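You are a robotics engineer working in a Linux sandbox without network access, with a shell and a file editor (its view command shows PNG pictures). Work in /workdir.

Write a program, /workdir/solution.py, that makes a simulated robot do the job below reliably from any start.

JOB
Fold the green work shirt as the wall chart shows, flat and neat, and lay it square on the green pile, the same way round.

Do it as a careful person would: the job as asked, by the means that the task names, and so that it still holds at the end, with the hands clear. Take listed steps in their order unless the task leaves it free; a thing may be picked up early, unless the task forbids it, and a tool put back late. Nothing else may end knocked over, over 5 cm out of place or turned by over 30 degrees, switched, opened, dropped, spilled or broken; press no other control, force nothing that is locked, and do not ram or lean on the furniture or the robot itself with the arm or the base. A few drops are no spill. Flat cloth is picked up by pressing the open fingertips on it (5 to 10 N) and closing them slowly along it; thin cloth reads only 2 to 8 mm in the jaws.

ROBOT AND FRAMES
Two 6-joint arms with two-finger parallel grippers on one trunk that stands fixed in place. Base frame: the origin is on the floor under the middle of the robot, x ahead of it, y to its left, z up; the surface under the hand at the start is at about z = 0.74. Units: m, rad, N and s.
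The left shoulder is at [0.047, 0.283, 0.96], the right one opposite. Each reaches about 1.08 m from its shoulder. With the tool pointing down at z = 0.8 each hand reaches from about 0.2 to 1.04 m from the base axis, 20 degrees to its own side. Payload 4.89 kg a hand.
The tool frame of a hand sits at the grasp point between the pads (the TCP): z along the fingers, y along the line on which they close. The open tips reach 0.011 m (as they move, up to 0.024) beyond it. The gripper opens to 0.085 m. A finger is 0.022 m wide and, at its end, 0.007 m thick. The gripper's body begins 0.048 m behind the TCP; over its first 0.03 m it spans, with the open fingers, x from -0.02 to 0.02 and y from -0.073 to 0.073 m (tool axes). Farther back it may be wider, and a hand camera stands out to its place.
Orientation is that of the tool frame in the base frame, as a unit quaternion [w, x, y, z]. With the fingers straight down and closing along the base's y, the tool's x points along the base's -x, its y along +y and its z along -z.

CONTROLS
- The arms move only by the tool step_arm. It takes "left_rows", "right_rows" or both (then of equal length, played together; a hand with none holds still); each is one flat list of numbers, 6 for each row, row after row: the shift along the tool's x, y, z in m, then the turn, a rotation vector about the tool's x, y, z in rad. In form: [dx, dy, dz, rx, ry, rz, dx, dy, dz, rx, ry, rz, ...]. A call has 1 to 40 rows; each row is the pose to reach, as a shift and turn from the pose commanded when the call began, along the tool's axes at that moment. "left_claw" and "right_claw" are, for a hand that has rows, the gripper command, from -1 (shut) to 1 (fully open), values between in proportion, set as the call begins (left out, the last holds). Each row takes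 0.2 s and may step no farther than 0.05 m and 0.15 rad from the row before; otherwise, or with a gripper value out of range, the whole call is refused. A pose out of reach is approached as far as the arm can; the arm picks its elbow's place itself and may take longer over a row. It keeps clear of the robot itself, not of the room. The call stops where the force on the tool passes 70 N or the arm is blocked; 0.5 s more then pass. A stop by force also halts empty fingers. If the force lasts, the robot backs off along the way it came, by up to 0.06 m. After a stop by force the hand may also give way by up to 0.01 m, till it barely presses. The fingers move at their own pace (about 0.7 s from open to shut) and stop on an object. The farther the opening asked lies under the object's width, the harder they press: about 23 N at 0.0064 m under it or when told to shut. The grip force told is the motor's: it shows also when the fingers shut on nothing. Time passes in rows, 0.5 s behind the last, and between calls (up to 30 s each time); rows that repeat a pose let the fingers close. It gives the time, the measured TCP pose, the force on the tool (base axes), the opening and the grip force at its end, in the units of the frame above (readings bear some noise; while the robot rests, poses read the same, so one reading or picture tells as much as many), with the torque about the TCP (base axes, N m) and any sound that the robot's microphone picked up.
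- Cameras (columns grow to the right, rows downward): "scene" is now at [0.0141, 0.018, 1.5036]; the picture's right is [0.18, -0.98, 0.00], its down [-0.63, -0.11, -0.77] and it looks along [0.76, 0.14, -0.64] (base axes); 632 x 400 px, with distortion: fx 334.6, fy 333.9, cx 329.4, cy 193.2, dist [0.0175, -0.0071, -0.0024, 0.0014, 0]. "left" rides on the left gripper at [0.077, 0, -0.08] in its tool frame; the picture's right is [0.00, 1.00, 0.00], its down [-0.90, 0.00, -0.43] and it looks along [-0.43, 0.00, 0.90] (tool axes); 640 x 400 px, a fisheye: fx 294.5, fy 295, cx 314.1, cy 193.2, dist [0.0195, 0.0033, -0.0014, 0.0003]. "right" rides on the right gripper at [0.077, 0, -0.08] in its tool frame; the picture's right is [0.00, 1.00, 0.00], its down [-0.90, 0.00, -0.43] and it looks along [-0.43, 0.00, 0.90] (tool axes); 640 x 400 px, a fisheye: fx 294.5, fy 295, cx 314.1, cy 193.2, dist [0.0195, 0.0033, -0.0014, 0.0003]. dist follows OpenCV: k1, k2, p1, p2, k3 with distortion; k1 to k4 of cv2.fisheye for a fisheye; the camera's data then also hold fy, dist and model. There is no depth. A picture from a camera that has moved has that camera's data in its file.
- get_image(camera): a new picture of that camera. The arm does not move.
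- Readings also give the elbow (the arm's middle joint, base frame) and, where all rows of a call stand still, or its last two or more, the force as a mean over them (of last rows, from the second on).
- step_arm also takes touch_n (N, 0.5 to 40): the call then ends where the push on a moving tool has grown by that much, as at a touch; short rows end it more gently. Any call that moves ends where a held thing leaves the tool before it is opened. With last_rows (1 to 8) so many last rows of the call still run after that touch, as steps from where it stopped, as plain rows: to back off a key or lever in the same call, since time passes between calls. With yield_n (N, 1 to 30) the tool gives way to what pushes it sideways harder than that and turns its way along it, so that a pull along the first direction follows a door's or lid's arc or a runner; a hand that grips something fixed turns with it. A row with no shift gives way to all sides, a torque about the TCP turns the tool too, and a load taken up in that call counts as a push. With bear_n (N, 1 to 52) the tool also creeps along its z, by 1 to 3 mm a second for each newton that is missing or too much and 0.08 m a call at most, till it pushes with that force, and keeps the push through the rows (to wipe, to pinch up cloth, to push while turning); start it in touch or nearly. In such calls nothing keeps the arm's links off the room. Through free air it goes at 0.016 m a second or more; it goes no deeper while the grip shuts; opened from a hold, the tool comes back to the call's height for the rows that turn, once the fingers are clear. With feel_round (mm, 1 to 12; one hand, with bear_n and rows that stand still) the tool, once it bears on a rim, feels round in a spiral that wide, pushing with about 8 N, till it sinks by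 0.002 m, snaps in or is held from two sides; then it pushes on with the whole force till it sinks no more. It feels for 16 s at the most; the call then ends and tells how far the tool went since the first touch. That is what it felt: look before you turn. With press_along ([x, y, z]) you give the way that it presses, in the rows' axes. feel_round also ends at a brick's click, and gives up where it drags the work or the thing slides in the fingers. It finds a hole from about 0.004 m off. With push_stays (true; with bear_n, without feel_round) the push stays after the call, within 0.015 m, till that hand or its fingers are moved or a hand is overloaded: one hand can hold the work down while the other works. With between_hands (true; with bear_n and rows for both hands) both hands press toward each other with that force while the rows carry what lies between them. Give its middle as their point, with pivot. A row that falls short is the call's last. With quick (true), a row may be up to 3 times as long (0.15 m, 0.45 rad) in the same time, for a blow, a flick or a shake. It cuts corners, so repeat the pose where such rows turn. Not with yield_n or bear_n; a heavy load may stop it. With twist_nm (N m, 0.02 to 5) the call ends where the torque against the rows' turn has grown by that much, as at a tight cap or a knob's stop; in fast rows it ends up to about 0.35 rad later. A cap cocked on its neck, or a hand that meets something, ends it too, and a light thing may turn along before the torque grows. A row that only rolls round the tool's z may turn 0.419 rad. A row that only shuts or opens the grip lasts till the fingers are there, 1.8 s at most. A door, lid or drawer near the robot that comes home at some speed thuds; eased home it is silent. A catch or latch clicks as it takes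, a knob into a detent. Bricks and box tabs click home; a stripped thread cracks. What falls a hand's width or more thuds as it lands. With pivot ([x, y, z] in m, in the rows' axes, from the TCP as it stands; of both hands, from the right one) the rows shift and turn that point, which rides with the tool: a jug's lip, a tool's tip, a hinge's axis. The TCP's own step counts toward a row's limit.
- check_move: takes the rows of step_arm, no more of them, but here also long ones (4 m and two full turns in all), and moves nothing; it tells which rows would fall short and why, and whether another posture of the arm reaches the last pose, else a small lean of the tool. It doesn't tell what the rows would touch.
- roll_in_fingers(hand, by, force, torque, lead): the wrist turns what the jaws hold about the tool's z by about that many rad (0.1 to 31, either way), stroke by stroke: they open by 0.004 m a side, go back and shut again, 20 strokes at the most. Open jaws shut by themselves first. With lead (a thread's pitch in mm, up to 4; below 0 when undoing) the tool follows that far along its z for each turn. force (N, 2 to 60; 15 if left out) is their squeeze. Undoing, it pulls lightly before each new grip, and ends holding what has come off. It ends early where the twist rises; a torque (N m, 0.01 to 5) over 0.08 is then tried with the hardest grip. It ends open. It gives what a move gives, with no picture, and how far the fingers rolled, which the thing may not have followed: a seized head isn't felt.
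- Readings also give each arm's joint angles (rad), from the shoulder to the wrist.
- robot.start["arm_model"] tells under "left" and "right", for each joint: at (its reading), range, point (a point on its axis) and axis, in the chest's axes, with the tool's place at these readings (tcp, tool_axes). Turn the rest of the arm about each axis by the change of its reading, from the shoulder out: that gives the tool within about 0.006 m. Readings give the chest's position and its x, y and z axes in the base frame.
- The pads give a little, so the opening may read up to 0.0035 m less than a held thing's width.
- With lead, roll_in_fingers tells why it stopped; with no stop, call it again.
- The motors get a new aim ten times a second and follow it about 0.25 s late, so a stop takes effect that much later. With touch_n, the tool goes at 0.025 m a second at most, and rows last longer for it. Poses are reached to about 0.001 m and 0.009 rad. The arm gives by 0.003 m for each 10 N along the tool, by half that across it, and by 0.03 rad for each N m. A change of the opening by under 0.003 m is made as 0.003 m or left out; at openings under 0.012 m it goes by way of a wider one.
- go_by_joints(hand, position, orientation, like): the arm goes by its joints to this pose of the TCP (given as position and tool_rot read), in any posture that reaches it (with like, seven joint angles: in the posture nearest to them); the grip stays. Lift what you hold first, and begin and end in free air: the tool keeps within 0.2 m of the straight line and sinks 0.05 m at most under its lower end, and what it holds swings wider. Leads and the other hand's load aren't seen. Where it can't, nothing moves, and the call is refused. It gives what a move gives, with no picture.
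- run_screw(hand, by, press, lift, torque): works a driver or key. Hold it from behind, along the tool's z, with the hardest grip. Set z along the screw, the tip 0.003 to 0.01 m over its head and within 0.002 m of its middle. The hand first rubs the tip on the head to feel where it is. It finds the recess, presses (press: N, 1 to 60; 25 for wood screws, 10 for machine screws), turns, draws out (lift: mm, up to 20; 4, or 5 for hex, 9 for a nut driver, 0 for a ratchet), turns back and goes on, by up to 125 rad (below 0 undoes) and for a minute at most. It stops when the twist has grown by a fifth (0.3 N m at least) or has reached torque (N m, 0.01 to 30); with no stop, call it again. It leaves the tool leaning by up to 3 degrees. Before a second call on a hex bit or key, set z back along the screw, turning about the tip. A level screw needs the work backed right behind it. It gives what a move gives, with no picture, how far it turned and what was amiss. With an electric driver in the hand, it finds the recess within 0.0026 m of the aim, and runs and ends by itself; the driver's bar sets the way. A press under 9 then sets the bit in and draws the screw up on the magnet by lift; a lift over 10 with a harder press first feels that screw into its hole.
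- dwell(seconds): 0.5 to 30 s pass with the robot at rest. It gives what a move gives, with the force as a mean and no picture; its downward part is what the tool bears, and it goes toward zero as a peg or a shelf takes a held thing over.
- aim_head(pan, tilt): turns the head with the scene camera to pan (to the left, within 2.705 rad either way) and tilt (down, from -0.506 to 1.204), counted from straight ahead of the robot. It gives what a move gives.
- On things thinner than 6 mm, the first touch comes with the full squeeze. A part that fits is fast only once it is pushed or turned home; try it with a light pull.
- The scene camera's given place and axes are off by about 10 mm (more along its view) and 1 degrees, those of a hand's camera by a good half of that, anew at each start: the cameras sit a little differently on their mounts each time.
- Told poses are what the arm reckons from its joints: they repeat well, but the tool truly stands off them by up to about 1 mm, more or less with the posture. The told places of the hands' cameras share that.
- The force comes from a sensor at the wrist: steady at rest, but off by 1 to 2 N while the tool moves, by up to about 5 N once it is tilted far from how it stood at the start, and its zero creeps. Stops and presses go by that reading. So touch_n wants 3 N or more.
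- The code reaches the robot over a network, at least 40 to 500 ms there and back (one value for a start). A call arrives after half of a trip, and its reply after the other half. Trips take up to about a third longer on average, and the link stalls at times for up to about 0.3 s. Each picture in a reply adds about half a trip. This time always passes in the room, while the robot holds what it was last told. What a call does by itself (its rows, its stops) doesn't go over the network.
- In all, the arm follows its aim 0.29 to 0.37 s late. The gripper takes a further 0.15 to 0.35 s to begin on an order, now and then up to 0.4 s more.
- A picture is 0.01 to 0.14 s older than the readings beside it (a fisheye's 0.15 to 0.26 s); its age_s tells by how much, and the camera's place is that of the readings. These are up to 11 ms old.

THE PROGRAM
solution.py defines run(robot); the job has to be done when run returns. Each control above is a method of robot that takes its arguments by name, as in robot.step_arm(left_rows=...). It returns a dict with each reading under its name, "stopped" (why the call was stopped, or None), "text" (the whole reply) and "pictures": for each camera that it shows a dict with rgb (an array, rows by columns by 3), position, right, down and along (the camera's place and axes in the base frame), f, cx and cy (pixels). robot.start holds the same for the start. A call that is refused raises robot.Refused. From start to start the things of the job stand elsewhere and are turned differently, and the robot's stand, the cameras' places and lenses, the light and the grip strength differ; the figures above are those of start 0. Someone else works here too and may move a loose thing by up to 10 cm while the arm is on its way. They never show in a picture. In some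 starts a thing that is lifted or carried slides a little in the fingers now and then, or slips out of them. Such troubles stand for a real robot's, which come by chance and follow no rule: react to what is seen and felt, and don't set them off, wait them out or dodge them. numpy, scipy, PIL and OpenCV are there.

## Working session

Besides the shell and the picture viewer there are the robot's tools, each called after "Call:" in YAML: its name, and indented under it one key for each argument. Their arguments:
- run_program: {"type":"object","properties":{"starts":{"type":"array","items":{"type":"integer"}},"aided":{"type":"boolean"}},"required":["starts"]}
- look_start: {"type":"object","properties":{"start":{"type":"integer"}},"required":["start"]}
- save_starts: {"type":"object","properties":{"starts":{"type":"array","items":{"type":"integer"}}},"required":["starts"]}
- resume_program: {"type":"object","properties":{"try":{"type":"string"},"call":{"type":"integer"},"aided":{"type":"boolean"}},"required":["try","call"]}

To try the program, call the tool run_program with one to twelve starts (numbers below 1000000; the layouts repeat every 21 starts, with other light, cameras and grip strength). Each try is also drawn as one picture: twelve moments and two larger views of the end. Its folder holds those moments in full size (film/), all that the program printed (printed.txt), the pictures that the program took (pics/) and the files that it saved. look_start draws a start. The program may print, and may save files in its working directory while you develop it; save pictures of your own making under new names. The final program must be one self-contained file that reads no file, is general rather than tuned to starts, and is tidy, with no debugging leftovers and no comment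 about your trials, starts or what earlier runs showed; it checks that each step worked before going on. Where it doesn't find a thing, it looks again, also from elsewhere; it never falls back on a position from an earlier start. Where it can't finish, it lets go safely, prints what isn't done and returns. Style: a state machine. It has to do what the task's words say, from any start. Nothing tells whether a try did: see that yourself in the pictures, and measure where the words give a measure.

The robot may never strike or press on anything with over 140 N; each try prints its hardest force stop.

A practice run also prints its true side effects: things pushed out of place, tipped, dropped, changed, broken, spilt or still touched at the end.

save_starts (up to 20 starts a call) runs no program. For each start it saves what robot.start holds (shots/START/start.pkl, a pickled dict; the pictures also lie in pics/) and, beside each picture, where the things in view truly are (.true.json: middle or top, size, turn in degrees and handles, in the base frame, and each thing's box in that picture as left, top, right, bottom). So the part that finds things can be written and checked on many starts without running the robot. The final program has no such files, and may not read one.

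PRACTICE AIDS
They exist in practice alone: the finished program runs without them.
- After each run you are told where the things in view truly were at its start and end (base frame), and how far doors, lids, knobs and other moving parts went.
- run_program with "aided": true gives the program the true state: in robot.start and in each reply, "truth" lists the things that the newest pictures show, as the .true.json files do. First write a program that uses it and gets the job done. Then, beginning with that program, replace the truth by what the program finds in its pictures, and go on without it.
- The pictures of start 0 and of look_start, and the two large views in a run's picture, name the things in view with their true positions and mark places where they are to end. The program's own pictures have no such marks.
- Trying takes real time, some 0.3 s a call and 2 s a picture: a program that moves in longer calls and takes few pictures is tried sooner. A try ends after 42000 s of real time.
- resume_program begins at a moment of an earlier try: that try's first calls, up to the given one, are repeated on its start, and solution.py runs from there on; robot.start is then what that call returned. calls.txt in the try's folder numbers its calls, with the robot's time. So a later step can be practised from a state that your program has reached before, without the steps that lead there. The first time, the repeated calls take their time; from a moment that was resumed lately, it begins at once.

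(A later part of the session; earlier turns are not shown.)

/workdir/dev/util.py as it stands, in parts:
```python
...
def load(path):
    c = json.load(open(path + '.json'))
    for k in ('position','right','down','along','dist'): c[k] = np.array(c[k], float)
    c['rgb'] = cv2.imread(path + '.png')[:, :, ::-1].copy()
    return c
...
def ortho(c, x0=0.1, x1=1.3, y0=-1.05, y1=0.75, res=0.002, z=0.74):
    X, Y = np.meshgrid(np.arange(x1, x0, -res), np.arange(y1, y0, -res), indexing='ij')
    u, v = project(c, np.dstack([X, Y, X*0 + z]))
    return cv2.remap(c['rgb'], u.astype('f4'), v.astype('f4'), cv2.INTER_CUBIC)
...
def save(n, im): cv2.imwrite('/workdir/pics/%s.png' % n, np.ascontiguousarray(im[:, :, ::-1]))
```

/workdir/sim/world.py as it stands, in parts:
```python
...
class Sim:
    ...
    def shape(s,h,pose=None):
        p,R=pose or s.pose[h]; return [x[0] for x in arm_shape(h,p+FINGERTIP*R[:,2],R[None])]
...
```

View /workdir/runs/024_start215/film.png

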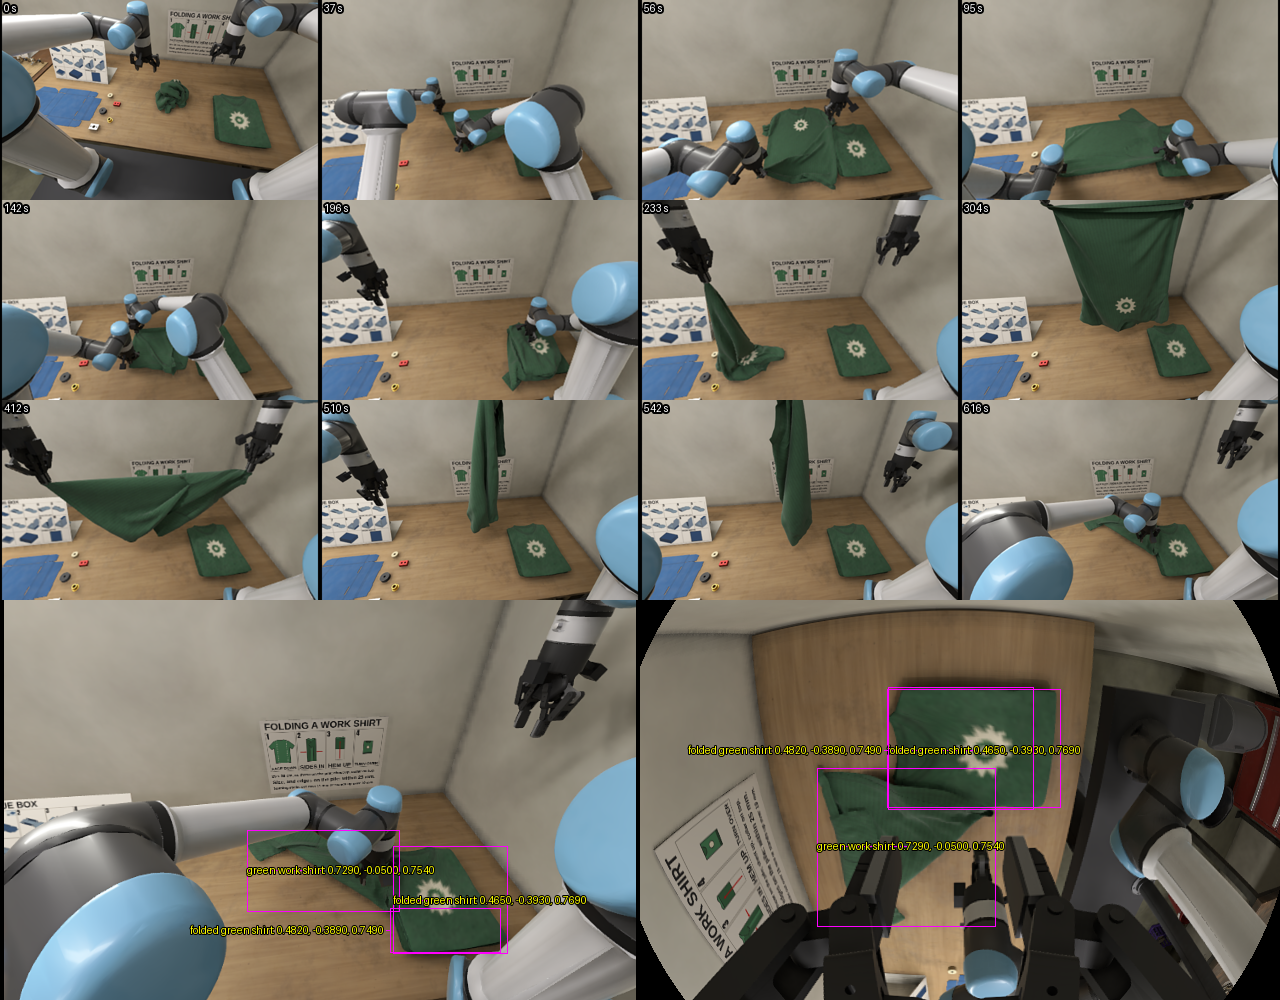

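View /workdir/runs/024_start216/film.png

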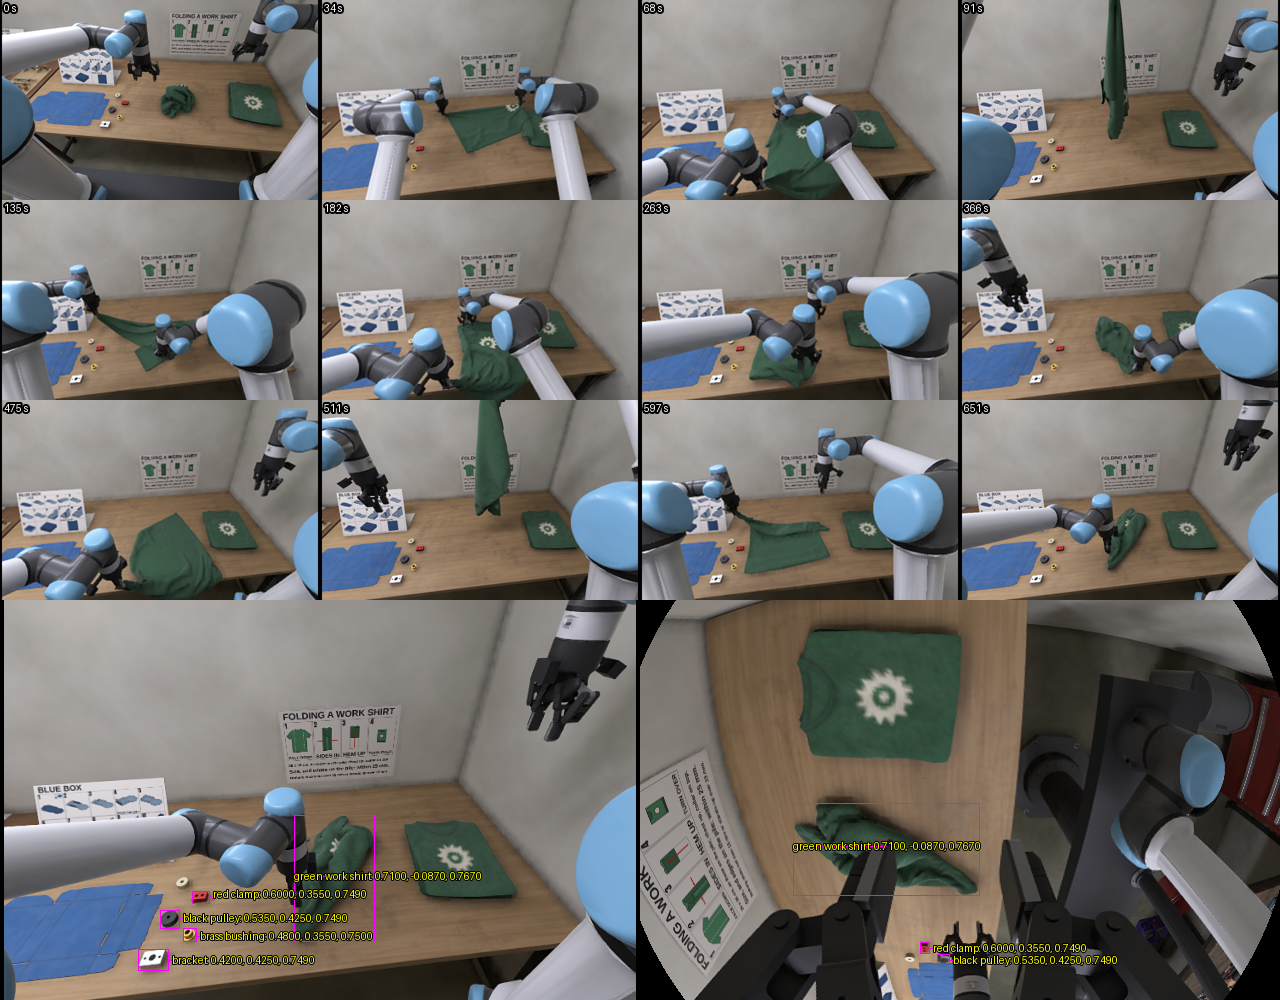

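View /workdir/runs/024_start229/film.png

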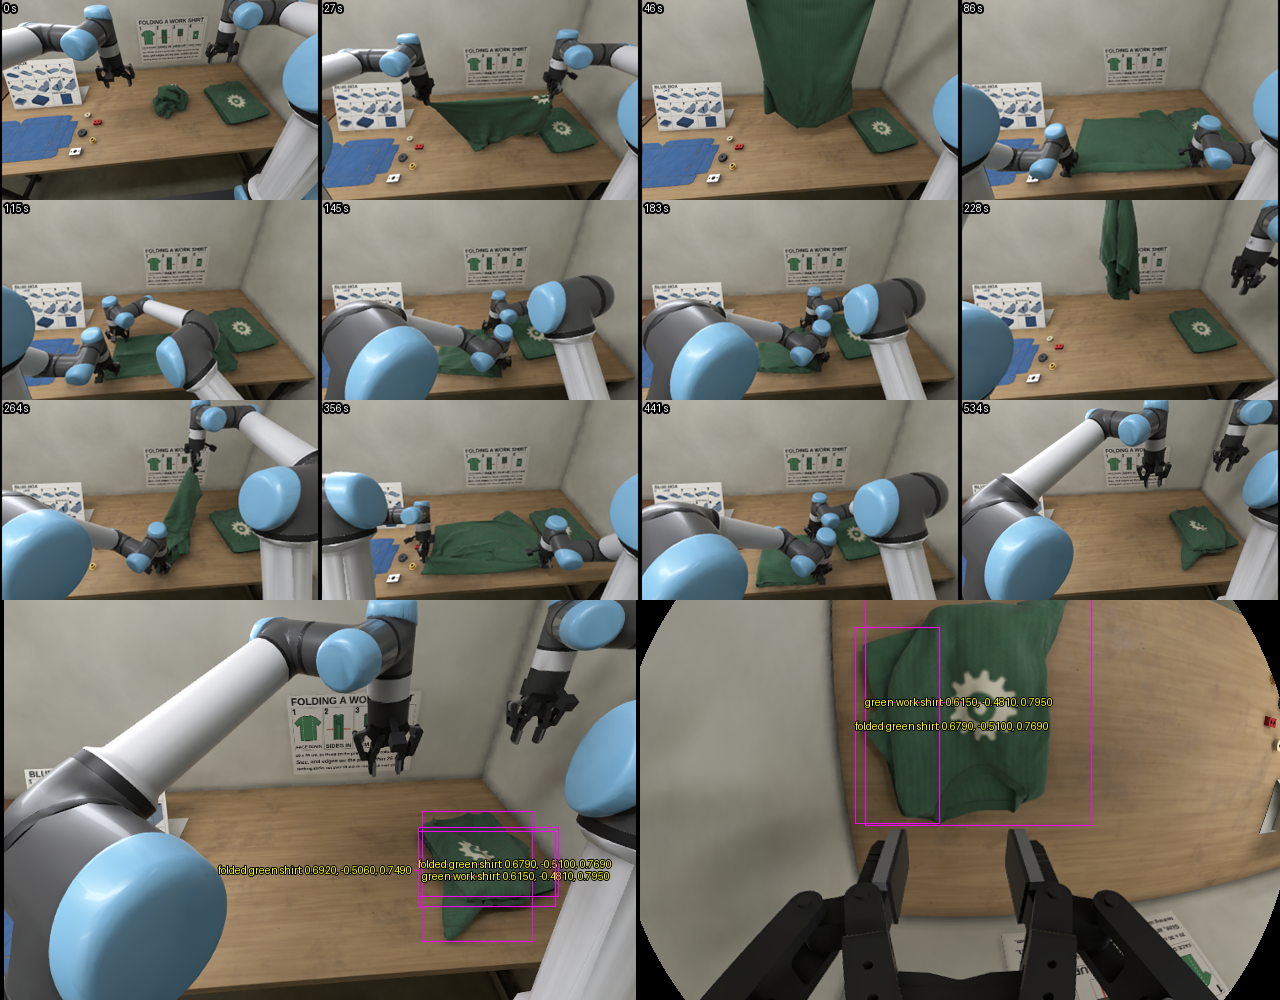

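```bash
cd /workdir/dev && cat util.py | head -60; cat hm.py; cat tp.py; cat ../runs/024_start221/pics/122_right.json; ls ../runs/023_start149 ../runs/023_start149/* | head -60
```

```text
import json, pickle, numpy as np, cv2
def load(path):
    c = json.load(open(path + '.json'))
    for k in ('position','right','down','along','dist'): c[k] = np.array(c[k], float)
    c['rgb'] = cv2.imread(path + '.png')[:, :, ::-1].copy()
    return c
def project(c, P):
    d = P - c['position']
    x, y, z = d @ c['right'], d @ c['down'], d @ c['along']
    k = c['dist']
    if c['model'] == 'fisheye':
        r = np.hypot(x, y) + 1e-12; th = np.arctan2(r, z); t2 = th*th
        s = th * (1 + t2*(k[0] + t2*(k[1] + t2*(k[2] + t2*k[3])))) / r
        u, v = x*s, y*s; ok = th < 1.15
    else:
        ok = z > 1e-3; z = np.maximum(z, 1e-3); x = x/z; y = y/z; r2 = x*x + y*y
        ok &= r2 < 2.2
        s = 1 + r2*(k[0] + r2*(k[1] + r2*k[4]))
        u = x*s + 2*k[2]*x*y + k[3]*(r2 + 2*x*x); v = y*s + k[2]*(r2 + 2*y*y) + 2*k[3]*x*y
    return np.where(ok, u*c['f'] + c['cx'], -1), np.where(ok, v*c['fy'] + c['cy'], -1)
def ortho(c, x0=0.1, x1=1.3, y0=-1.05, y1=0.75, res=0.002, z=0.74):
    X, Y = np.meshgrid(np.arange(x1, x0, -res), np.arange(y1, y0, -res), indexing='ij')
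    u, v = project(c, np.dstack([X, Y, X*0 + z]))
    return cv2.remap(c['rgb'], u.astype('f4'), v.astype('f4'), cv2.INTER_CUBIC)
def grid(im, x0=0.1, x1=1.3, y0=-1.05, y1=0.75, res=0.002):
    for x in np.arange(np.ceil(x0*10), x1*10)/10:
        r = int((x1-x)/res); im[r:r+1, ::4] = 255; cv2.putText(im, '%.1f' % x, (0, r), 0, .4, (255,255,0))
    for y in np.arange(np.ceil(y0*10), y1*10)/10:
        r = int((y1-y)/res); im[::4, r:r+1] = 255; cv2.putText(im, '%.1f' % y, (r, 10), 0, .4, (255,255,0))
    return im
def save(n, im): cv2.imwrite('/workdir/pics/%s.png' % n, np.ascontiguousarray(im[:, :, ::-1]))
"""hm.py run,run : height map over the pile's top (true z .779) from the scan views."""
from fin import *
from scipy.ndimage import median_filter
def scans(run):
    L=open(f'/workdir/runs/{run}/log.txt').read().split('\n')
    ns=[int(L[i+1].split()[0][1:]) for i,l in enumerate(L[:-1]) if l.strip()=='scan' and L[i+1].startswith('#')]
    return [ns[i:i+3] for i in range(0,len(ns)-2,3)]
def heights(R,ns,k=600,hx=.23,hy=.19):
    box=R.room.pile; px,py=int(2*hy*k),int(2*hx*k); b,a=np.meshgrid((px/2-np.arange(px))/k,(np.arange(py)-py/2)/k,indexing='ij')
    g=(box.middle+a[...,None]*box.along+b[...,None]*box.across).astype('f4'); V=[R.view(n) for n in ns]
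    G=[np.log(v.picture['rgb'].astype('f4').mean(2)+5) for v in V]; hs=np.arange(-.004,.125,.0015); S=[]
    B=lambda x,s:cv2.GaussianBlur(x,(0,0),s)
    for h in hs:
        I=[v.sample(q,g,h) for v,q in zip(V,G)]; I=[B(i,.7)-B(i,3) for i in I]; I=[i/np.sqrt(B(i*i,2.5)+2e-5) for i in I]
        S.append(B(I[0]*I[1]+I[1]*I[2]+I[0]*I[2],4.5)/3)
    S=np.array(S); best=S.argmax(0); H=median_filter(hs[best],7); conf=S.max(0)
    col=np.zeros((px,py,3),'u1'); v=V[1]; u,w=v.pixels(np.dstack([g,(TABLE+H).astype('f4')]))
    col=np.clip(cv2.remap(v.picture['rgb'],u,w,cv2.INTER_CUBIC)*(185/np.exp(v.wood[2])),0,255).astype('u1')[...,::-1]
    return a,b,H-.039,conf,np.ascontiguousarray(col)
if __name__=='__main__':
    o=dict(cols=4,z=1.6); o.update(eval(sys.argv[2]) if len(sys.argv)>2 else {}); ims=[]
    for run in sys.argv[1].split(','):
        if not scans(run): continue
        R=Light(run,'look_over')
        for ns in scans(run):
            a,b,H,conf,col=heights(R,ns); m=(abs(a+.01)<.14)&(abs(b)<.12)&(conf>.25)
            print(run,ns,'top',round(R.T[ns[0]]['top_z']-.779,3),'mean z',round(R.T[ns[0]]['centre'][2]-.779,3),'pct 5/50/95/99',np.percentile(H[m],[5,50,95,99]).round(3),'conf',round(float(np.median(conf)),2))
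            c=cv2.applyColorMap(np.clip(H/.06*255,0,255).astype('u1'),cv2.COLORMAP_JET); c[conf<.2]=128; c[H<-.02]=0
            for im in(col,c):
                im=cv2.resize(im,None,fx=o['z'],fy=o['z'],interpolation=cv2.INTER_CUBIC); k=600*o['z']; p=lambda x,y:(int(im.shape[1]/2+x*k),int(im.shape[0]/2-y*k))
                for x in(-1,1):
                    for y in(-1,1): cv2.line(im,p(x*.18,y*.143),p(x*.15,y*.143),(255,255,255),1); cv2.line(im,p(x*.18,y*.143),p(x*.18,y*.113),(255,255,255),1)
                cv2.putText(im,run,(4,14),0,.5,(0,255,255),1); ims.append(im)
    sheet(ims,o['cols'])
"""tp.py prefixes: turn_over pinches against the true packet"""
from end import *
for pre in sys.argv[1:]:
  for d in sorted(glob.glob(f'/workdir/runs/{pre}*')):
    try: L=parse(d)
    except Exception as e: continue
    for i,c in enumerate(L):
        if i+1<len(L) and L[i+1]['st']=='turn_over' and any(x.startswith('pinch') for x in c['X']):
            g=eval([x for x in c['X'] if x.startswith('pinch')][0][6:]); C=np.array(c['T']['corners'])[:,:2]; my=C[:,1].mean()
            F=C[C[:,1]>my]; S=C[C[:,1]<my]; F=F[F[:,0].argsort()]; S=S[S[:,0].argsort()]
            j=max([k for k in range(i+1,min(i+6,len(L)-1)) if 'bear_n' in L[k]['arg']] or [0])
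            if not j: continue
            w=[L[j+1]['H'][h][2] for h in('left','right')]
            w0=[L[j]['H'][h][2] for h in('left','right')]
            ins=[g['left'][0][0]-S[0,0],S[1,0]-g['right'][0][0]]; real=[L[j]['H']['left'][0][0]-S[0,0],S[1,0]-L[j]['H']['right'][0][0]]
            O=np.array(c['T']['own_corners'])[:2,:2]
            print('%-13s'%d.split('/')[-1],'fold w %.3f sh w %.3f'%(F[1,0]-F[0,0],S[1,0]-S[0,0]),'grip w %.3f'%(g['right'][0][0]-g['left'][0][0]),'yaw %5.2f true axis %5.2f fold %5.2f'%(g['left'][1],(S[:,0].mean()-F[:,0].mean())/.33,(F[1,1]-F[0,1])/.26),'inset',np.round(ins,3),'real',np.round(real,3),'w',w0,w,'len',(F[:,1]-S[:,1]).round(3),'hem short',(O[:,1]-S[:,1]).round(3))
{"position": [0.6074, -0.4514, 1.2667], "right": [-1.0, -0.0043, -0.0004], "down": [-0.0041, 0.928, 0.3726], "along": [-0.0012, 0.3726, -0.928], "f": 294.5, "cx": 314.1, "cy": 193.2, "fy": 295.0, "dist": [0.0195, 0.0033, -0.0014, 0.0003], "model": "fisheye", "age_s": 0.186}../runs/023_start149/calls.txt
../runs/023_start149/film.png
../runs/023_start149/log.txt
../runs/023_start149/printed.txt
../runs/023_start149/solution.py
../runs/023_start149/states.txt

../runs/023_start149:
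calls.txt
film
film.png
log.txt
pics
printed.txt
solution.py
states.txt

../runs/023_start149/film:
00_0s.png
01_25s.png
02_44s.png
03_65s.png
04_89s.png
05_110s.png
06_140s.png
07_164s.png
08_195s.png
09_230s.png
10_256s.png
11_301s.png

../runs/023_start149/pics:
000_left.json
000_left.png
000_right.json
000_right.png
000_scene.json
000_scene.png
002_left.json
002_left.png
003_right.json
003_right.png
006_left.json
006_left.png
007_right.json
007_right.png
011_left.json
011_left.png
012_right.json
012_right.png
028_right.json
028_right.png
036_scene.json
036_scene.png
044_right.json
044_right.png
059_left.json
059_left.png
068_left.json
068_left.png
```

```bash
cd /workdir/dev && cat > seq.py <<'E'
"""seq.py run n,n,n [x0 x1 y0 y1 z] : ortho views of pictures"""
import sys,glob,os
from util import *
def pic(run,n):
    f=glob.glob(f'/workdir/runs/{run}/pics/{n:03d}_*.png')[0]; return load(f[:-4])
def tile(run,n,box,z=.745,res=.001):
    c=pic(run,n); im=ortho(c,*box,res=res,z=z); im=np.clip(im.astype('f4')*1.45,0,255).astype('u1')
    im=np.ascontiguousarray(im)
    for x in np.arange(np.ceil(box[0]*10),box[1]*10)/10:
        r=int((box[1]-x)/res); im[r:r+1,:8]=255; cv2.putText(im,'%.1f'%x,(9,r+4),0,.35,(255,255,0))
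    for y in np.arange(np.ceil(box[2]*10),box[3]*10)/10:
        r=int((box[3]-y)/res); im[-8:,r:r+1]=255; cv2.putText(im,'%.1f'%y,(r-10,im.shape[0]-10),0,.35,(255,255,0))
    cv2.putText(im,f'{run[-3:]} #{n}',(40,14),0,.5,(255,255,255),1); return im
def sheet(ims,cols,name='a'):
    h=max(i.shape[0] for i in ims); w=max(i.shape[1] for i in ims)
    ims=[np.pad(i,((0,h-i.shape[0]),(0,w-i.shape[1]),(0,0))) for i in ims]
    while len(ims)%cols: ims.append(0*ims[0])
    save(name,np.vstack([np.hstack(ims[i:i+cols]) for i in range(0,len(ims),cols)]))
if __name__=='__main__':
    ims=[]
    for spec in sys.argv[2:]:
        run,ns,box=spec.split(':'); box=eval(box)
        ims+=[tile('024_start'+run if '_' not in run else run,int(n),box[:4],*box[4:]) for n in ns.split(',')]
    sheet(ims,int(sys.argv[1]))
E
python seq.py 3 "221:82,83,93,94,120,122,135,136,144:.38,.92,-.55,.2,.745,.0015" && echo ok
```

```text
ok
```

View /workdir/pics/a.png

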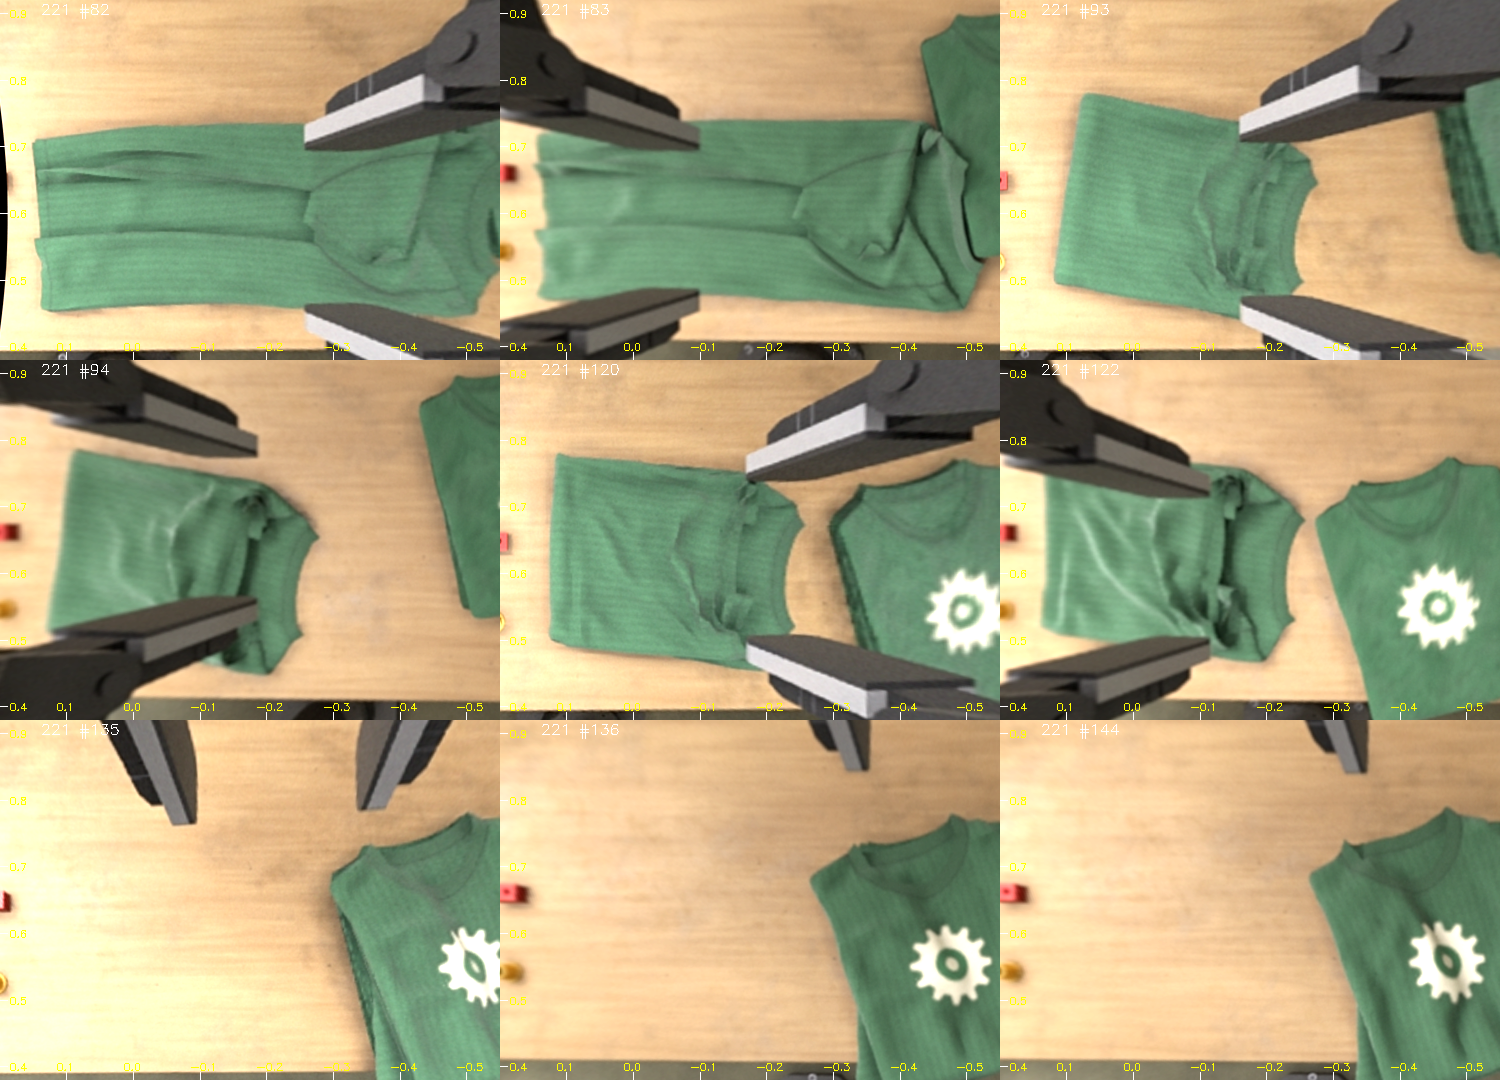

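```bash
cd /workdir/dev && for s in 210 211 215 216 217 219 221 223 224 226 227 229; do echo -n "$s: "; ls ../runs/024_start$s/pics | grep png | sed 's/.png//; s/_left/L/; s/_right/R/; s/_scene/S/' | tr '\n' ' ' | cut -c 45-260; echo; done; ls ../runs | grep 023; sed -n 1,200p ../runs/023_start149/log.txt | cut -c1-260 | sed -n 95,175p
```

```text
210:  027R 035S 043R 058L 068L 069R 077L 078R 087L 088R 096L 097R 105L 106R 119L 120R 127L 128R 136L 137R 164L 165R 

211:  027R 038S 046R 063L 072L 073R 081L 082R 091L 092R 104L 105R 114L 115R 127L 128R 135L 136R 144L 145R 154L 155R 182L 183R 

215:  026R 034S 042R 056L 066L 067R 076L 077R 086L 087R 095L 097R 111L 112R 117L 118R 121L 122R 124L 125R 136S 141L 153S 158R 169R 180R 187S 193L 194R 202S 208R 220L 222L 224L 228S 233L 244R 255R 257R 271L 272R 280S 285R 

216:  029R 036S 044R 057S 063R 077R 090R 096S 103R 118L 126L 127R 135L 136R 146L 147R 155L 156R 166L 167R 169L 170R 172L 173R 183L 184R 187L 188R 195S 200R 208S 213L 224R 235R 243S 249R 251R 253R 259S 264R 272S 277L 284S 

217:  027R 034S 042R 056L 066L 067R 075L 076R 086L 087R 101L 102R 109L 110R 138L 139R 

219:  026R 034S 041R 056L 066L 067R 076L 077R 086L 087R 099L 100R 108L 109R 121L 122R 129L 130R 138L 139R 147L 148R 175L 176R 

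221:  029R 038S 046R 063L 072L 073R 082L 083R 093L 094R 103L 104R 112L 113R 120L 122R 135L 136R 143L 144R 152L 153R 160L 161R 189L 190R 

223:  027R 036S 044R 059L 069L 070R 080L 081R 091L 092R 105L 106R 113L 114R 141L 142R 

224:  027R 035S 043R 057L 067L 068R 076L 077R 087L 088R 095L 096R 109L 110R 116L 117R 145L 146R 

226:  027R 035S 042R 058L 067L 068R 078L 079R 088L 089R 097L 098R 112L 113R 120L 121R 128L 129R 156L 157R 

227:  029R 038S 046R 061L 070L 071R 080L 082R 091L 092R 105L 106R 112L 113R 140L 141R 

229:  027R 036S 043R 058L 068L 069R 075L 076R 086L 087R 095L 096R 103L 104R 110L 111R 118L 119R 125L 126R 129L 130R 132L 133R 142L 143R 145L 146R 155S 160R 168S 173L 185R 195R 203S 209R 221L 228L 229R 236L 237R 246L 247R 

023_start148
023_start149
023_start150
023_start151
023_start155
023_start156
023_start157
023_start159
023_start160
023_start162
023_start165
023_start167
     right [0.553, -0.432, 1.1753] F [0.0, 3.0, -0.8] w 0.0029
     T {'name': 'green work shirt', 'centre': [0.645, -0.209, 0.857], 'corners': [[0.542, 0.02, 1.141], [0.538, -0.448, 1.158], [0.776, -0.452, 0.744], [0.796, -0.006, 0.749]], 'top_z': 1.17, 'own_corners': [[0.542, 0.02, 1.141], [0.543, -0.442, 1.152], [0.704
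#30 hang_by_hem step_arm rows=9 {'left_claw': -1.0, 'right_claw': -1.0} t=67.6 wall=3581 stopped=None
     left [0.3, 0.0064, 0.9037] F [0.5, -1.3, 0.0] w 0.0036
     right [0.3018, -0.4343, 0.903] F [1.0, 1.7, -0.2] w 0.0029
     T {'name': 'green work shirt', 'centre': [0.568, -0.21, 0.762], 'corners': [[0.288, 0.02, 0.87], [0.285, -0.448, 0.888], [0.776, -0.452, 0.743], [0.796, -0.006, 0.749]], 'top_z': 0.897, 'own_corners': [[0.288, 0.02, 0.87], [0.289, -0.442, 0.881], [0.704, 
===== take_shoulder 67.6
#31 take_shoulder step_arm rows=7 {'quick': True, 'right_claw': 0.0588235294117645} t=71.6 wall=3754 stopped=None
     right [0.455, -0.3548, 1.0759] F [0.3, 0.9, -0.7] w 0.0446
     T {'name': 'green work shirt', 'centre': [0.567, -0.202, 0.751], 'corners': [[0.288, 0.02, 0.87], [0.291, -0.392, 0.739], [0.785, -0.443, 0.744], [0.777, 0.011, 0.751]], 'top_z': 0.897, 'own_corners': [[0.288, 0.02, 0.87], [0.278, -0.359, 0.671], [0.704, 
#32 take_shoulder step_arm rows=6 {'quick': True, 'right_claw': 0.0588235294117645} t=73.9 wall=3849 stopped=None
     right [0.7588, -0.1948, 1.1822] F [0.4, 0.2, -0.1] w 0.0446
#33 take_shoulder get_image rows=0 {'camera': 'right'} t=None wall=3869 stopped=None
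     pinch {'right': ([0.812, -0.049, 0.743], 3.21)}
#34 take_shoulder step_arm rows=7 {'quick': True, 'right_claw': 0.0588235294117645} t=77.1 wall=3977 stopped=None
     right [0.8122, -0.0492, 0.7646] F [-0.8, 1.0, 5.4] w 0.0454
     T {'name': 'green work shirt', 'centre': [0.567, -0.202, 0.751], 'corners': [[0.288, 0.02, 0.87], [0.291, -0.392, 0.739], [0.785, -0.443, 0.744], [0.797, -0.005, 0.745]], 'top_z': 0.897, 'own_corners': [[0.288, 0.02, 0.87], [0.278, -0.359, 0.671], [0.704,
#35 take_shoulder step_arm rows=6 {'bear_n': 6.5, 'right_claw': -1.0} t=79.4 wall=4061 stopped=None
     right [0.8129, -0.0497, 0.7668] F [0.6, -0.8, 7.2] w 0.0047
     T {'name': 'green work shirt', 'centre': [0.568, -0.198, 0.751], 'corners': [[0.288, 0.02, 0.87], [0.291, -0.392, 0.739], [0.78, -0.449, 0.744], [0.733, 0.063, 0.757]], 'top_z': 0.897, 'own_corners': [[0.288, 0.02, 0.87], [0.277, -0.359, 0.671], [0.706, -
===== lay_face_down 79.4
#36 lay_face_down step_arm rows=8 {'quick': True, 'left_claw': -1.0, 'right_claw': -1.0} t=82.2 wall=4175 stopped=None
     left [0.3895, 0.0419, 1.2354] F [0.2, -0.3, -0.5] w 0.0032
     right [0.7991, -0.2413, 1.1791] F [-0.3, 0.9, -0.7] w 0.0043
     T {'name': 'green work shirt', 'centre': [0.624, -0.133, 0.95], 'corners': [[0.376, 0.053, 1.202], [0.672, -0.347, 0.742], [0.843, -0.329, 0.968], [0.401, 0.107, 0.794]], 'top_z': 1.229, 'own_corners': [[0.376, 0.053, 1.202], [0.394, 0.099, 0.798], [0.697
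#37 lay_face_down step_arm rows=8 {'quick': True, 'left_claw': -1.0, 'right_claw': -1.0} t=84.9 wall=4256 stopped=None
     left [0.6663, 0.011, 1.3733] F [0.7, -1.0, 0.2] w 0.0032
     right [0.6709, -0.5088, 1.3192] F [-0.3, 1.6, -0.7] w 0.0043
     T {'name': 'green work shirt', 'centre': [0.673, -0.292, 1.09], 'corners': [[0.657, 0.007, 1.001], [0.645, -0.584, 1.098], [0.645, -0.584, 1.098], [0.716, 0.03, 0.934]], 'top_z': 1.37, 'own_corners': [[0.68, 0.017, 1.339], [0.705, 0.032, 0.939], [0.677, -
#38 lay_face_down step_arm rows=5 {'touch_n': 3.0, 'left_claw': -1.0, 'right_claw': -1.0} t=89.2 wall=4384 stopped=stopped in row 5 (right hand): the force on the tool changed by as much as was asked; the commanded pose now lies on the row's line, as far along
     left [0.666, 0.0816, 1.3801] F [1.0, -1.8, -0.6] w 0.0032
     right [0.671, -0.5813, 1.3109] F [-0.2, 2.9, -0.2] w 0.004
     T {'name': 'green work shirt', 'centre': [0.673, -0.29, 1.129], 'corners': [[0.669, 0.088, 1.37], [0.668, -0.627, 1.228], [0.668, -0.627, 1.228], [0.68, 0.088, 1.347]], 'top_z': 1.377, 'own_corners': [[0.68, 0.088, 1.347], [0.677, 0.061, 0.942], [0.66, -0
     stretch 0.6529
#39 lay_face_down step_arm rows=4 {'quick': True, 'left_claw': -1.0, 'right_claw': -1.0} t=92.0 wall=4481 stopped=None
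     left [0.8943, 0.0533, 1.339] F [1.4, -1.0, 0.0] w 0.0032
     right [0.8971, -0.5909, 1.2889] F [-0.5, 1.2, 0.0] w 0.004
     T {'name': 'green work shirt', 'centre': [0.895, -0.316, 1.096], 'corners': [[0.876, 0.036, 0.905], [0.881, -0.644, 1.061], [0.903, -0.644, 1.214], [0.919, 0.058, 1.312]], 'top_z': 1.338, 'own_corners': [[0.919, 0.058, 1.312], [0.887, 0.033, 0.903], [0.84
#40 lay_face_down step_arm rows=11 {'left_claw': -1.0, 'right_claw': -1.0} t=96.3 wall=4637 stopped=None
     left [0.5658, 0.0464, 1.0275] F [0.1, -1.0, 0.3] w 0.0032
     right [0.5649, -0.5945, 0.9754] F [0.9, 1.5, -0.8] w 0.004
     T {'name': 'green work shirt', 'centre': [0.627, -0.317, 0.825], 'corners': [[0.565, 0.06, 1.008], [0.558, -0.645, 0.895], [0.889, -0.488, 0.742], [0.729, 0.035, 0.742]], 'top_z': 1.021, 'own_corners': [[0.567, 0.062, 0.994], [0.718, 0.032, 0.742], [0.889
#41 lay_face_down step_arm rows=10 {'quick': True, 'left_claw': -1.0, 'right_claw': -1.0} t=100.2 wall=4819 stopped=None
     left [0.4658, 0.0468, 0.7818] F [-0.7, -1.0, 0.5] w 0.0032
     right [0.3902, -0.5942, 0.7855] F [1.0, 1.3, -0.5] w 0.004
     T {'name': 'green work shirt', 'centre': [0.56, -0.319, 0.747], 'corners': [[0.403, 0.041, 0.749], [0.389, -0.619, 0.75], [0.875, -0.502, 0.742], [0.729, 0.035, 0.744]], 'top_z': 0.797, 'own_corners': [[0.447, 0.061, 0.752], [0.718, 0.032, 0.743], [0.875,
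===== smooth_first_side 100.2
#42 smooth_first_side step_arm rows=11 {'quick': True, 'left_claw': 0.0588235294117645} t=104.1 wall=5002 stopped=None
     left [0.5394, -0.0948, 1.1834] F [0.2, -0.3, -0.4] w 0.0446
     T {'name': 'green work shirt', 'centre': [0.559, -0.32, 0.746], 'corners': [[0.387, 0.04, 0.747], [0.389, -0.619, 0.75], [0.884, -0.493, 0.742], [0.729, 0.035, 0.745]], 'top_z': 0.797, 'own_corners': [[0.446, 0.051, 0.749], [0.718, 0.032, 0.743], [0.875, 
#43 smooth_first_side get_image rows=0 {'camera': 'left'} t=None wall=5023 stopped=None
     pinch {'left': ([0.398, 0.021, 0.744], -1.61)}
#44 smooth_first_side step_arm rows=7 {'quick': True, 'left_claw': 0.0588235294117645} t=107.3 wall=5144 stopped=None
     left [0.3984, 0.0214, 0.7663] F [0.1, -0.5, 6.6] w 0.0457
     T {'name': 'green work shirt', 'centre': [0.559, -0.32, 0.746], 'corners': [[0.389, 0.04, 0.746], [0.389, -0.619, 0.75], [0.884, -0.493, 0.742], [0.729, 0.035, 0.745]], 'top_z': 0.797, 'own_corners': [[0.445, 0.051, 0.749], [0.718, 0.032, 0.743], [0.875, 
#45 smooth_first_side step_arm rows=6 {'bear_n': 6.5, 'left_claw': -1.0} t=109.6 wall=5254 stopped=None
     left [0.3992, 0.0204, 0.7684] F [1.4, -1.5, 6.8] w 0.0047
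     T {'name': 'green work shirt', 'centre': [0.556, -0.32, 0.746], 'corners': [[0.399, 0.04, 0.742], [0.389, -0.619, 0.75], [0.883, -0.493, 0.742], [0.729, 0.035, 0.744]], 'top_z': 0.796, 'own_corners': [[0.43, 0.05, 0.75], [0.718, 0.032, 0.743], [0.874, -0.
#46 smooth_first_side step_arm rows=9 {'quick': True, 'left_claw': -1.0, 'right_claw': -1.0} t=112.5 wall=5398 stopped=None
     left [0.5961, 0.0219, 1.0008] F [0.5, -0.9, -0.1] w 0.0047
     right [0.5979, -0.5946, 1.003] F [0.5, 1.5, -0.2] w 0.004
     T {'name': 'green work shirt', 'centre': [0.634, -0.322, 0.832], 'corners': [[0.595, 0.042, 0.974], [0.583, -0.642, 0.922], [0.881, -0.494, 0.742], [0.729, 0.035, 0.742]], 'top_z': 0.994, 'own_corners': [[0.614, 0.053, 0.921], [0.718, 0.032, 0.742], [0.87
#47 smooth_first_side step_arm rows=8 {'left_claw': -1.0, 'right_claw': -1.0} t=115.2 wall=5516 stopped=None
     left [0.358, 0.022, 0.7805] F [1.2, -0.3, 0.8] w 0.0047
     right [0.3649, -0.5967, 0.7846] F [0.1, -0.1, 0.6] w 0.004
     T {'name': 'green work shirt', 'centre': [0.545, -0.321, 0.746], 'corners': [[0.361, 0.038, 0.773], [0.372, -0.618, 0.747], [0.867, -0.493, 0.742], [0.727, 0.035, 0.749]], 'top_z': 0.793, 'own_corners': [[0.428, 0.053, 0.761], [0.717, 0.033, 0.745], [0.85
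===== fold_second_side 115.2
#48 fold_second_side step_arm rows=10 {'quick': True, 'left_claw': 0.0588235294117645, 'right_claw': 0.0588235294117645} t=118.9 wall=5588 stopped=None
     left [0.4308, -0.0389, 1.001] F [0.5, -0.9, 0.4] w 0.0446
     right [0.4324, -0.5397, 1.0033] F [0.7, 0.2, -0.1] w 0.0446
     T {'name': 'green work shirt', 'centre': [0.545, -0.321, 0.745], 'corners': [[0.351, 0.036, 0.756], [0.375, -0.619, 0.742], [0.875, -0.484, 0.742], [0.727, 0.035, 0.749]], 'top_z': 0.793, 'own_corners': [[0.433, 0.053, 0.757], [0.717, 0.033, 0.745], [0.85
#49 fold_second_side step_arm rows=9 {'left_claw': 0.0588235294117645, 'quick': True, 'right_claw': 0.0588235294117645} t=121.7 wall=5595 stopped=None
     left [0.5858, -0.1236, 1.1802] F [1.1, -0.4, -0.1] w 0.0446
     right [0.5905, -0.4628, 1.1832] F [0.1, 1.2, -0.3] w 0.0446
#50 fold_second_side get_image rows=0 {'camera': 'left'} t=None wall=5597 stopped=None
#51 fold_second_side get_image rows=0 {'camera': 'right'} t=None wall=5600 stopped=None
#52 fold_second_side get_image rows=0 {'camera': 'scene'} t=None wall=5602 stopped=None
     pinch {'left': ([0.703, 0.019, 0.743], -1.56), 'right': ([0.846, -0.477, 0.743], 1.43)}
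#53 fold_second_side step_arm rows=7 {'quick': True, 'left_claw': 0.0588235294117645, 'right_claw': 0.0588235294117645} t=126.3 wall=5629 stopped=None
     left [0.7039, 0.0183, 0.7643] F [0.6, -0.1, 3.4] w 0.0446
     right [0.8448, -0.4764, 0.7649] F [0.1, 0.6, 5.6] w 0.0454
```

```bash
cd /workdir/dev && cat > pk.py <<'E'
from seq import *
def auto(run,n,z=.75,res=.0013,hx=.2,hy=.235,dy=0):
    c=pic(run,n); im=ortho(c,.25,1.0,-.3,.45,res=.005,z=z).astype('f4')+2
    g=(np.log(im[...,0]/im[...,1])<-.2)&(im[...,1]>20)
    k,l,st,ce=cv2.connectedComponentsWithStats(cv2.morphologyEx(g.astype('u1'),cv2.MORPH_OPEN,np.ones((5,5),'u1')))
    i=1+st[1:,4].argmax(); top=.45-st[i,0]*.005; x=1.0-ce[i,1]*.005; y=top-.2+dy
    return tile(run,n,(x-hx,x+hx,y-hy,y+hy),z,res)
if __name__=='__main__':
    ims=[]
    for spec in sys.argv[2:]:
        run,ns=spec.split(':'); ims+=[auto('024_start'+run if '_' not in run else run,int(n)) for n in ns.split(',')]
    sheet(ims,int(sys.argv[1]))
E
python pk.py 4 210:87 211:91 215:86,95 216:146 217:86 219:86 221:93 223:91 224:87 226:88 227:91 229:86,103,246,263 && echo ok
```

```text
ok
```

View /workdir/pics/a.png

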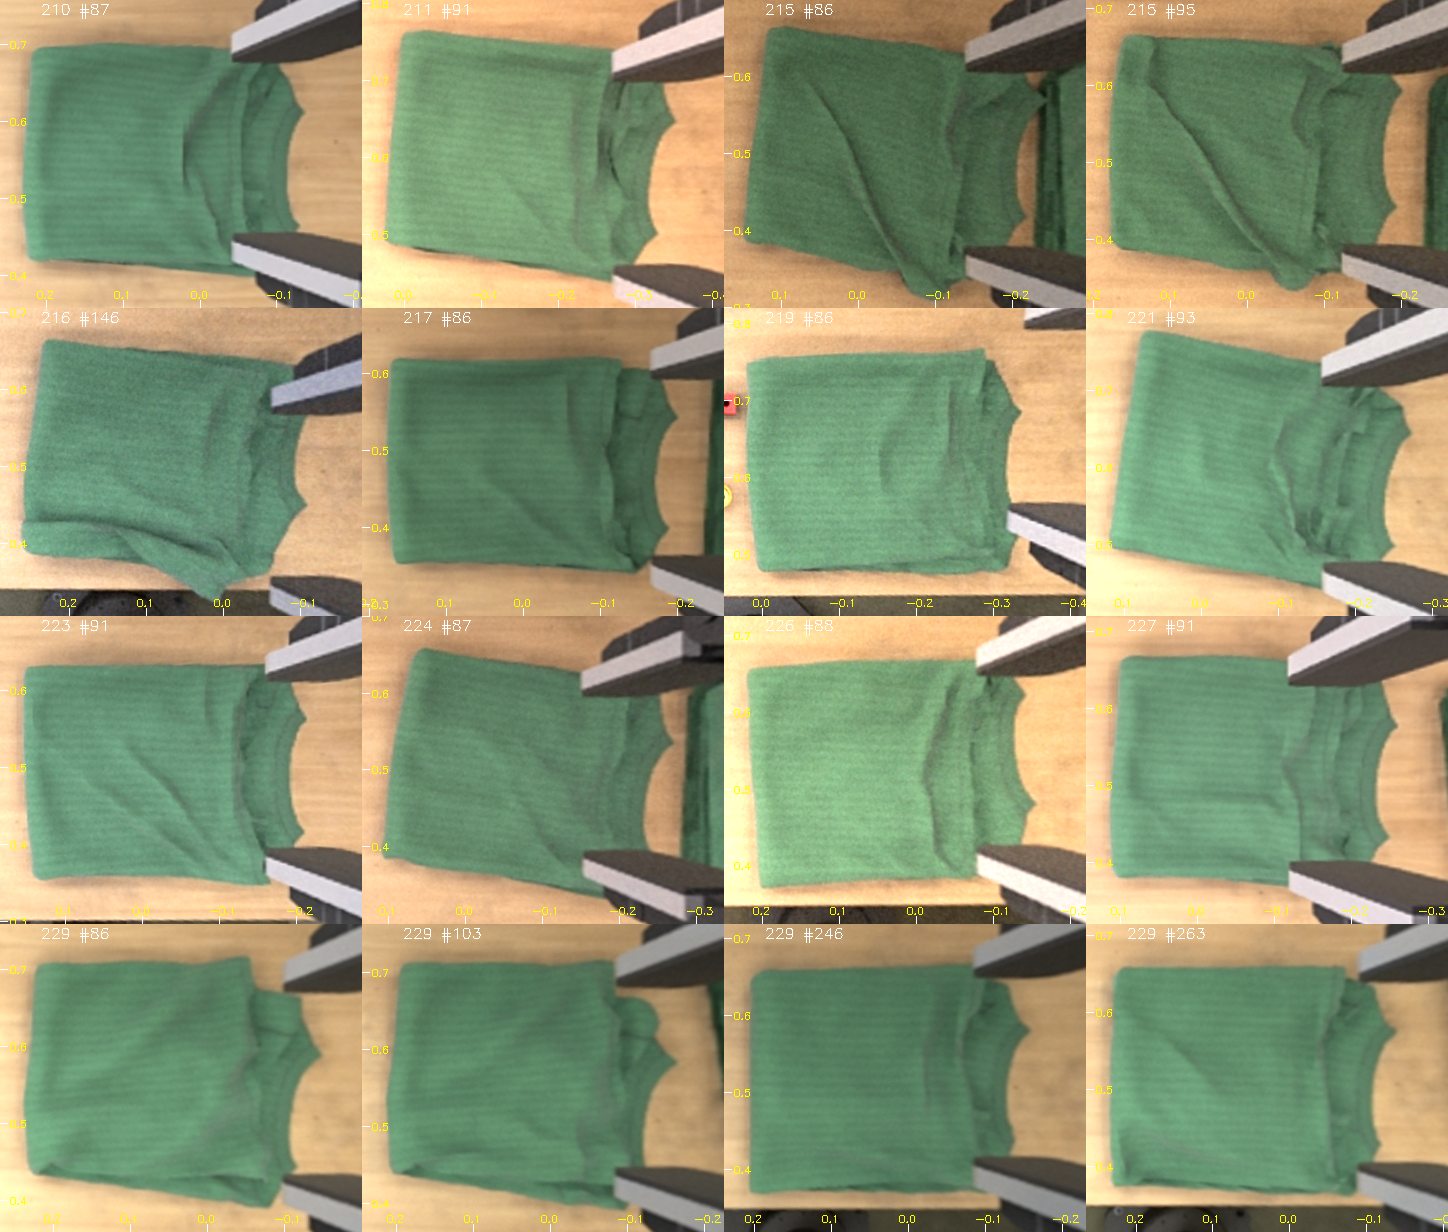

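```bash
cd /workdir/dev && python tp.py 023 2>&1 | cut -c1-220; python - <<'E'
import glob,re,subprocess
specs=[]
for d in sorted(glob.glob('/workdir/runs/023*')):
    L=open(d+'/log.txt').read().split('\n')
    gi=[l for l in L if l.startswith('#') and 'get_image' in l]
    k=[i for i,l in enumerate(gi) if 'measure_packet' in l][0]
    P=sorted(f for f in glob.glob(d+'/pics/*.png') if not f.split('/')[-1].startswith('000'))
    specs.append(d.split('/')[-1]+':'+P[k].split('/')[-1][:3])
print(specs); subprocess.run(['python','pk.py','4']+specs)
E
cp ../pics/a.png ../pics/b.png; python seq.py 4 "229:75,76,86,87,95,96,103,104,110,111,118,119,125,126,263,264:.33,.8,-.3,.28,.75,.0015"; echo ok
```

```text
023_start148  fold w 0.279 sh w 0.277 grip w 0.228 yaw  0.03 true axis  0.04 fold  0.04 inset [0.022 0.027] real [0.022 0.023] w [0.0088, 0.0084] [0.0088, 0.008] len [0.319 0.324] hem short [0.008 0.026]
023_start149  fold w 0.269 sh w 0.251 grip w 0.226 yaw  0.01 true axis  0.00 fold  0.03 inset [0.018 0.007] real [ 0.027 -0.006] w [0.0108, 0.0079] [0.0083, 0.0072] len [0.326 0.336] hem short [0.023 0.036]
023_start150  fold w 0.257 sh w 0.289 grip w 0.224 yaw -0.07 true axis -0.07 fold -0.06 inset [0.035 0.03 ] real [0.035 0.028] w [0.0099, 0.0099] [0.0088, 0.0092] len [0.331 0.339] hem short [0.025 0.05 ]
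023_start151  fold w 0.258 sh w 0.270 grip w 0.225 yaw -0.06 true axis -0.08 fold -0.03 inset [0.034 0.011] real [0.035 0.007] w [0.0108, 0.0085] [0.008, 0.008] len [0.317 0.344] hem short [0.01  0.038]
023_start155  fold w 0.271 sh w 0.240 grip w 0.227 yaw  0.02 true axis  0.07 fold  0.05 inset [-0.006  0.019] real [-0.006  0.016] w [0.0119, 0.0099] [0.0095, 0.0088] len [0.343 0.342] hem short [0.034 0.04 ]
023_start156  fold w 0.255 sh w 0.271 grip w 0.221 yaw -0.13 true axis -0.12 fold -0.10 inset [0.028 0.022] real [0.028 0.018] w [0.0107, 0.0088] [0.01, 0.008] len [0.323 0.33 ] hem short [0.013 0.044]
023_start157  fold w 0.274 sh w 0.276 grip w 0.223 yaw -0.11 true axis -0.12 fold -0.10 inset [0.036 0.017] real [0.036 0.013] w [0.0087, 0.0108] [0.0069, 0.0097] len [0.33  0.345] hem short [0.033 0.065]
023_start159  fold w 0.270 sh w 0.273 grip w 0.224 yaw  0.01 true axis  0.03 fold  0.03 inset [0.023 0.026] real [0.026 0.02 ] w [0.0085, 0.0088] [0.0081, 0.0085] len [0.32  0.332] hem short [0.01  0.036]
023_start160  fold w 0.259 sh w 0.281 grip w 0.226 yaw -0.11 true axis -0.15 fold -0.17 inset [0.041 0.014] real [0.045 0.007] w [0.0072, 0.0083] [0.0067, 0.0077] len [0.3   0.316] hem short [-0.007  0.03 ]
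023_start162  fold w 0.267 sh w 0.278 grip w 0.233 yaw -0.05 true axis -0.04 fold -0.01 inset [0.02  0.025] real [0.02  0.025] w [0.01, 0.0075] [0.008, 0.0067] len [0.329 0.34 ] hem short [0.022 0.047]
023_start165  fold w 0.268 sh w 0.263 grip w 0.232 yaw  0.00 true axis  0.02 fold  0.05 inset [0.014 0.017] real [0.015 0.015] w [0.0079, 0.0089] [0.0077, 0.0084] len [0.332 0.339] hem short [0.038 0.034]
023_start167  fold w 0.266 sh w 0.267 grip w 0.221 yaw -0.02 true axis -0.02 fold  0.06 inset [0.029 0.017] real [0.029 0.014] w [0.0107, 0.0112] [0.0092, 0.0105] len [0.322 0.341] hem short [0.021 0.036]
['023_start148:092', '023_start149:090', '023_start150:092', '023_start151:088', '023_start155:091', '023_start156:091', '023_start157:090', '023_start159:090', '023_start160:089', '023_start162:093', '023_start165:091', '023_start167:091']
ok
```

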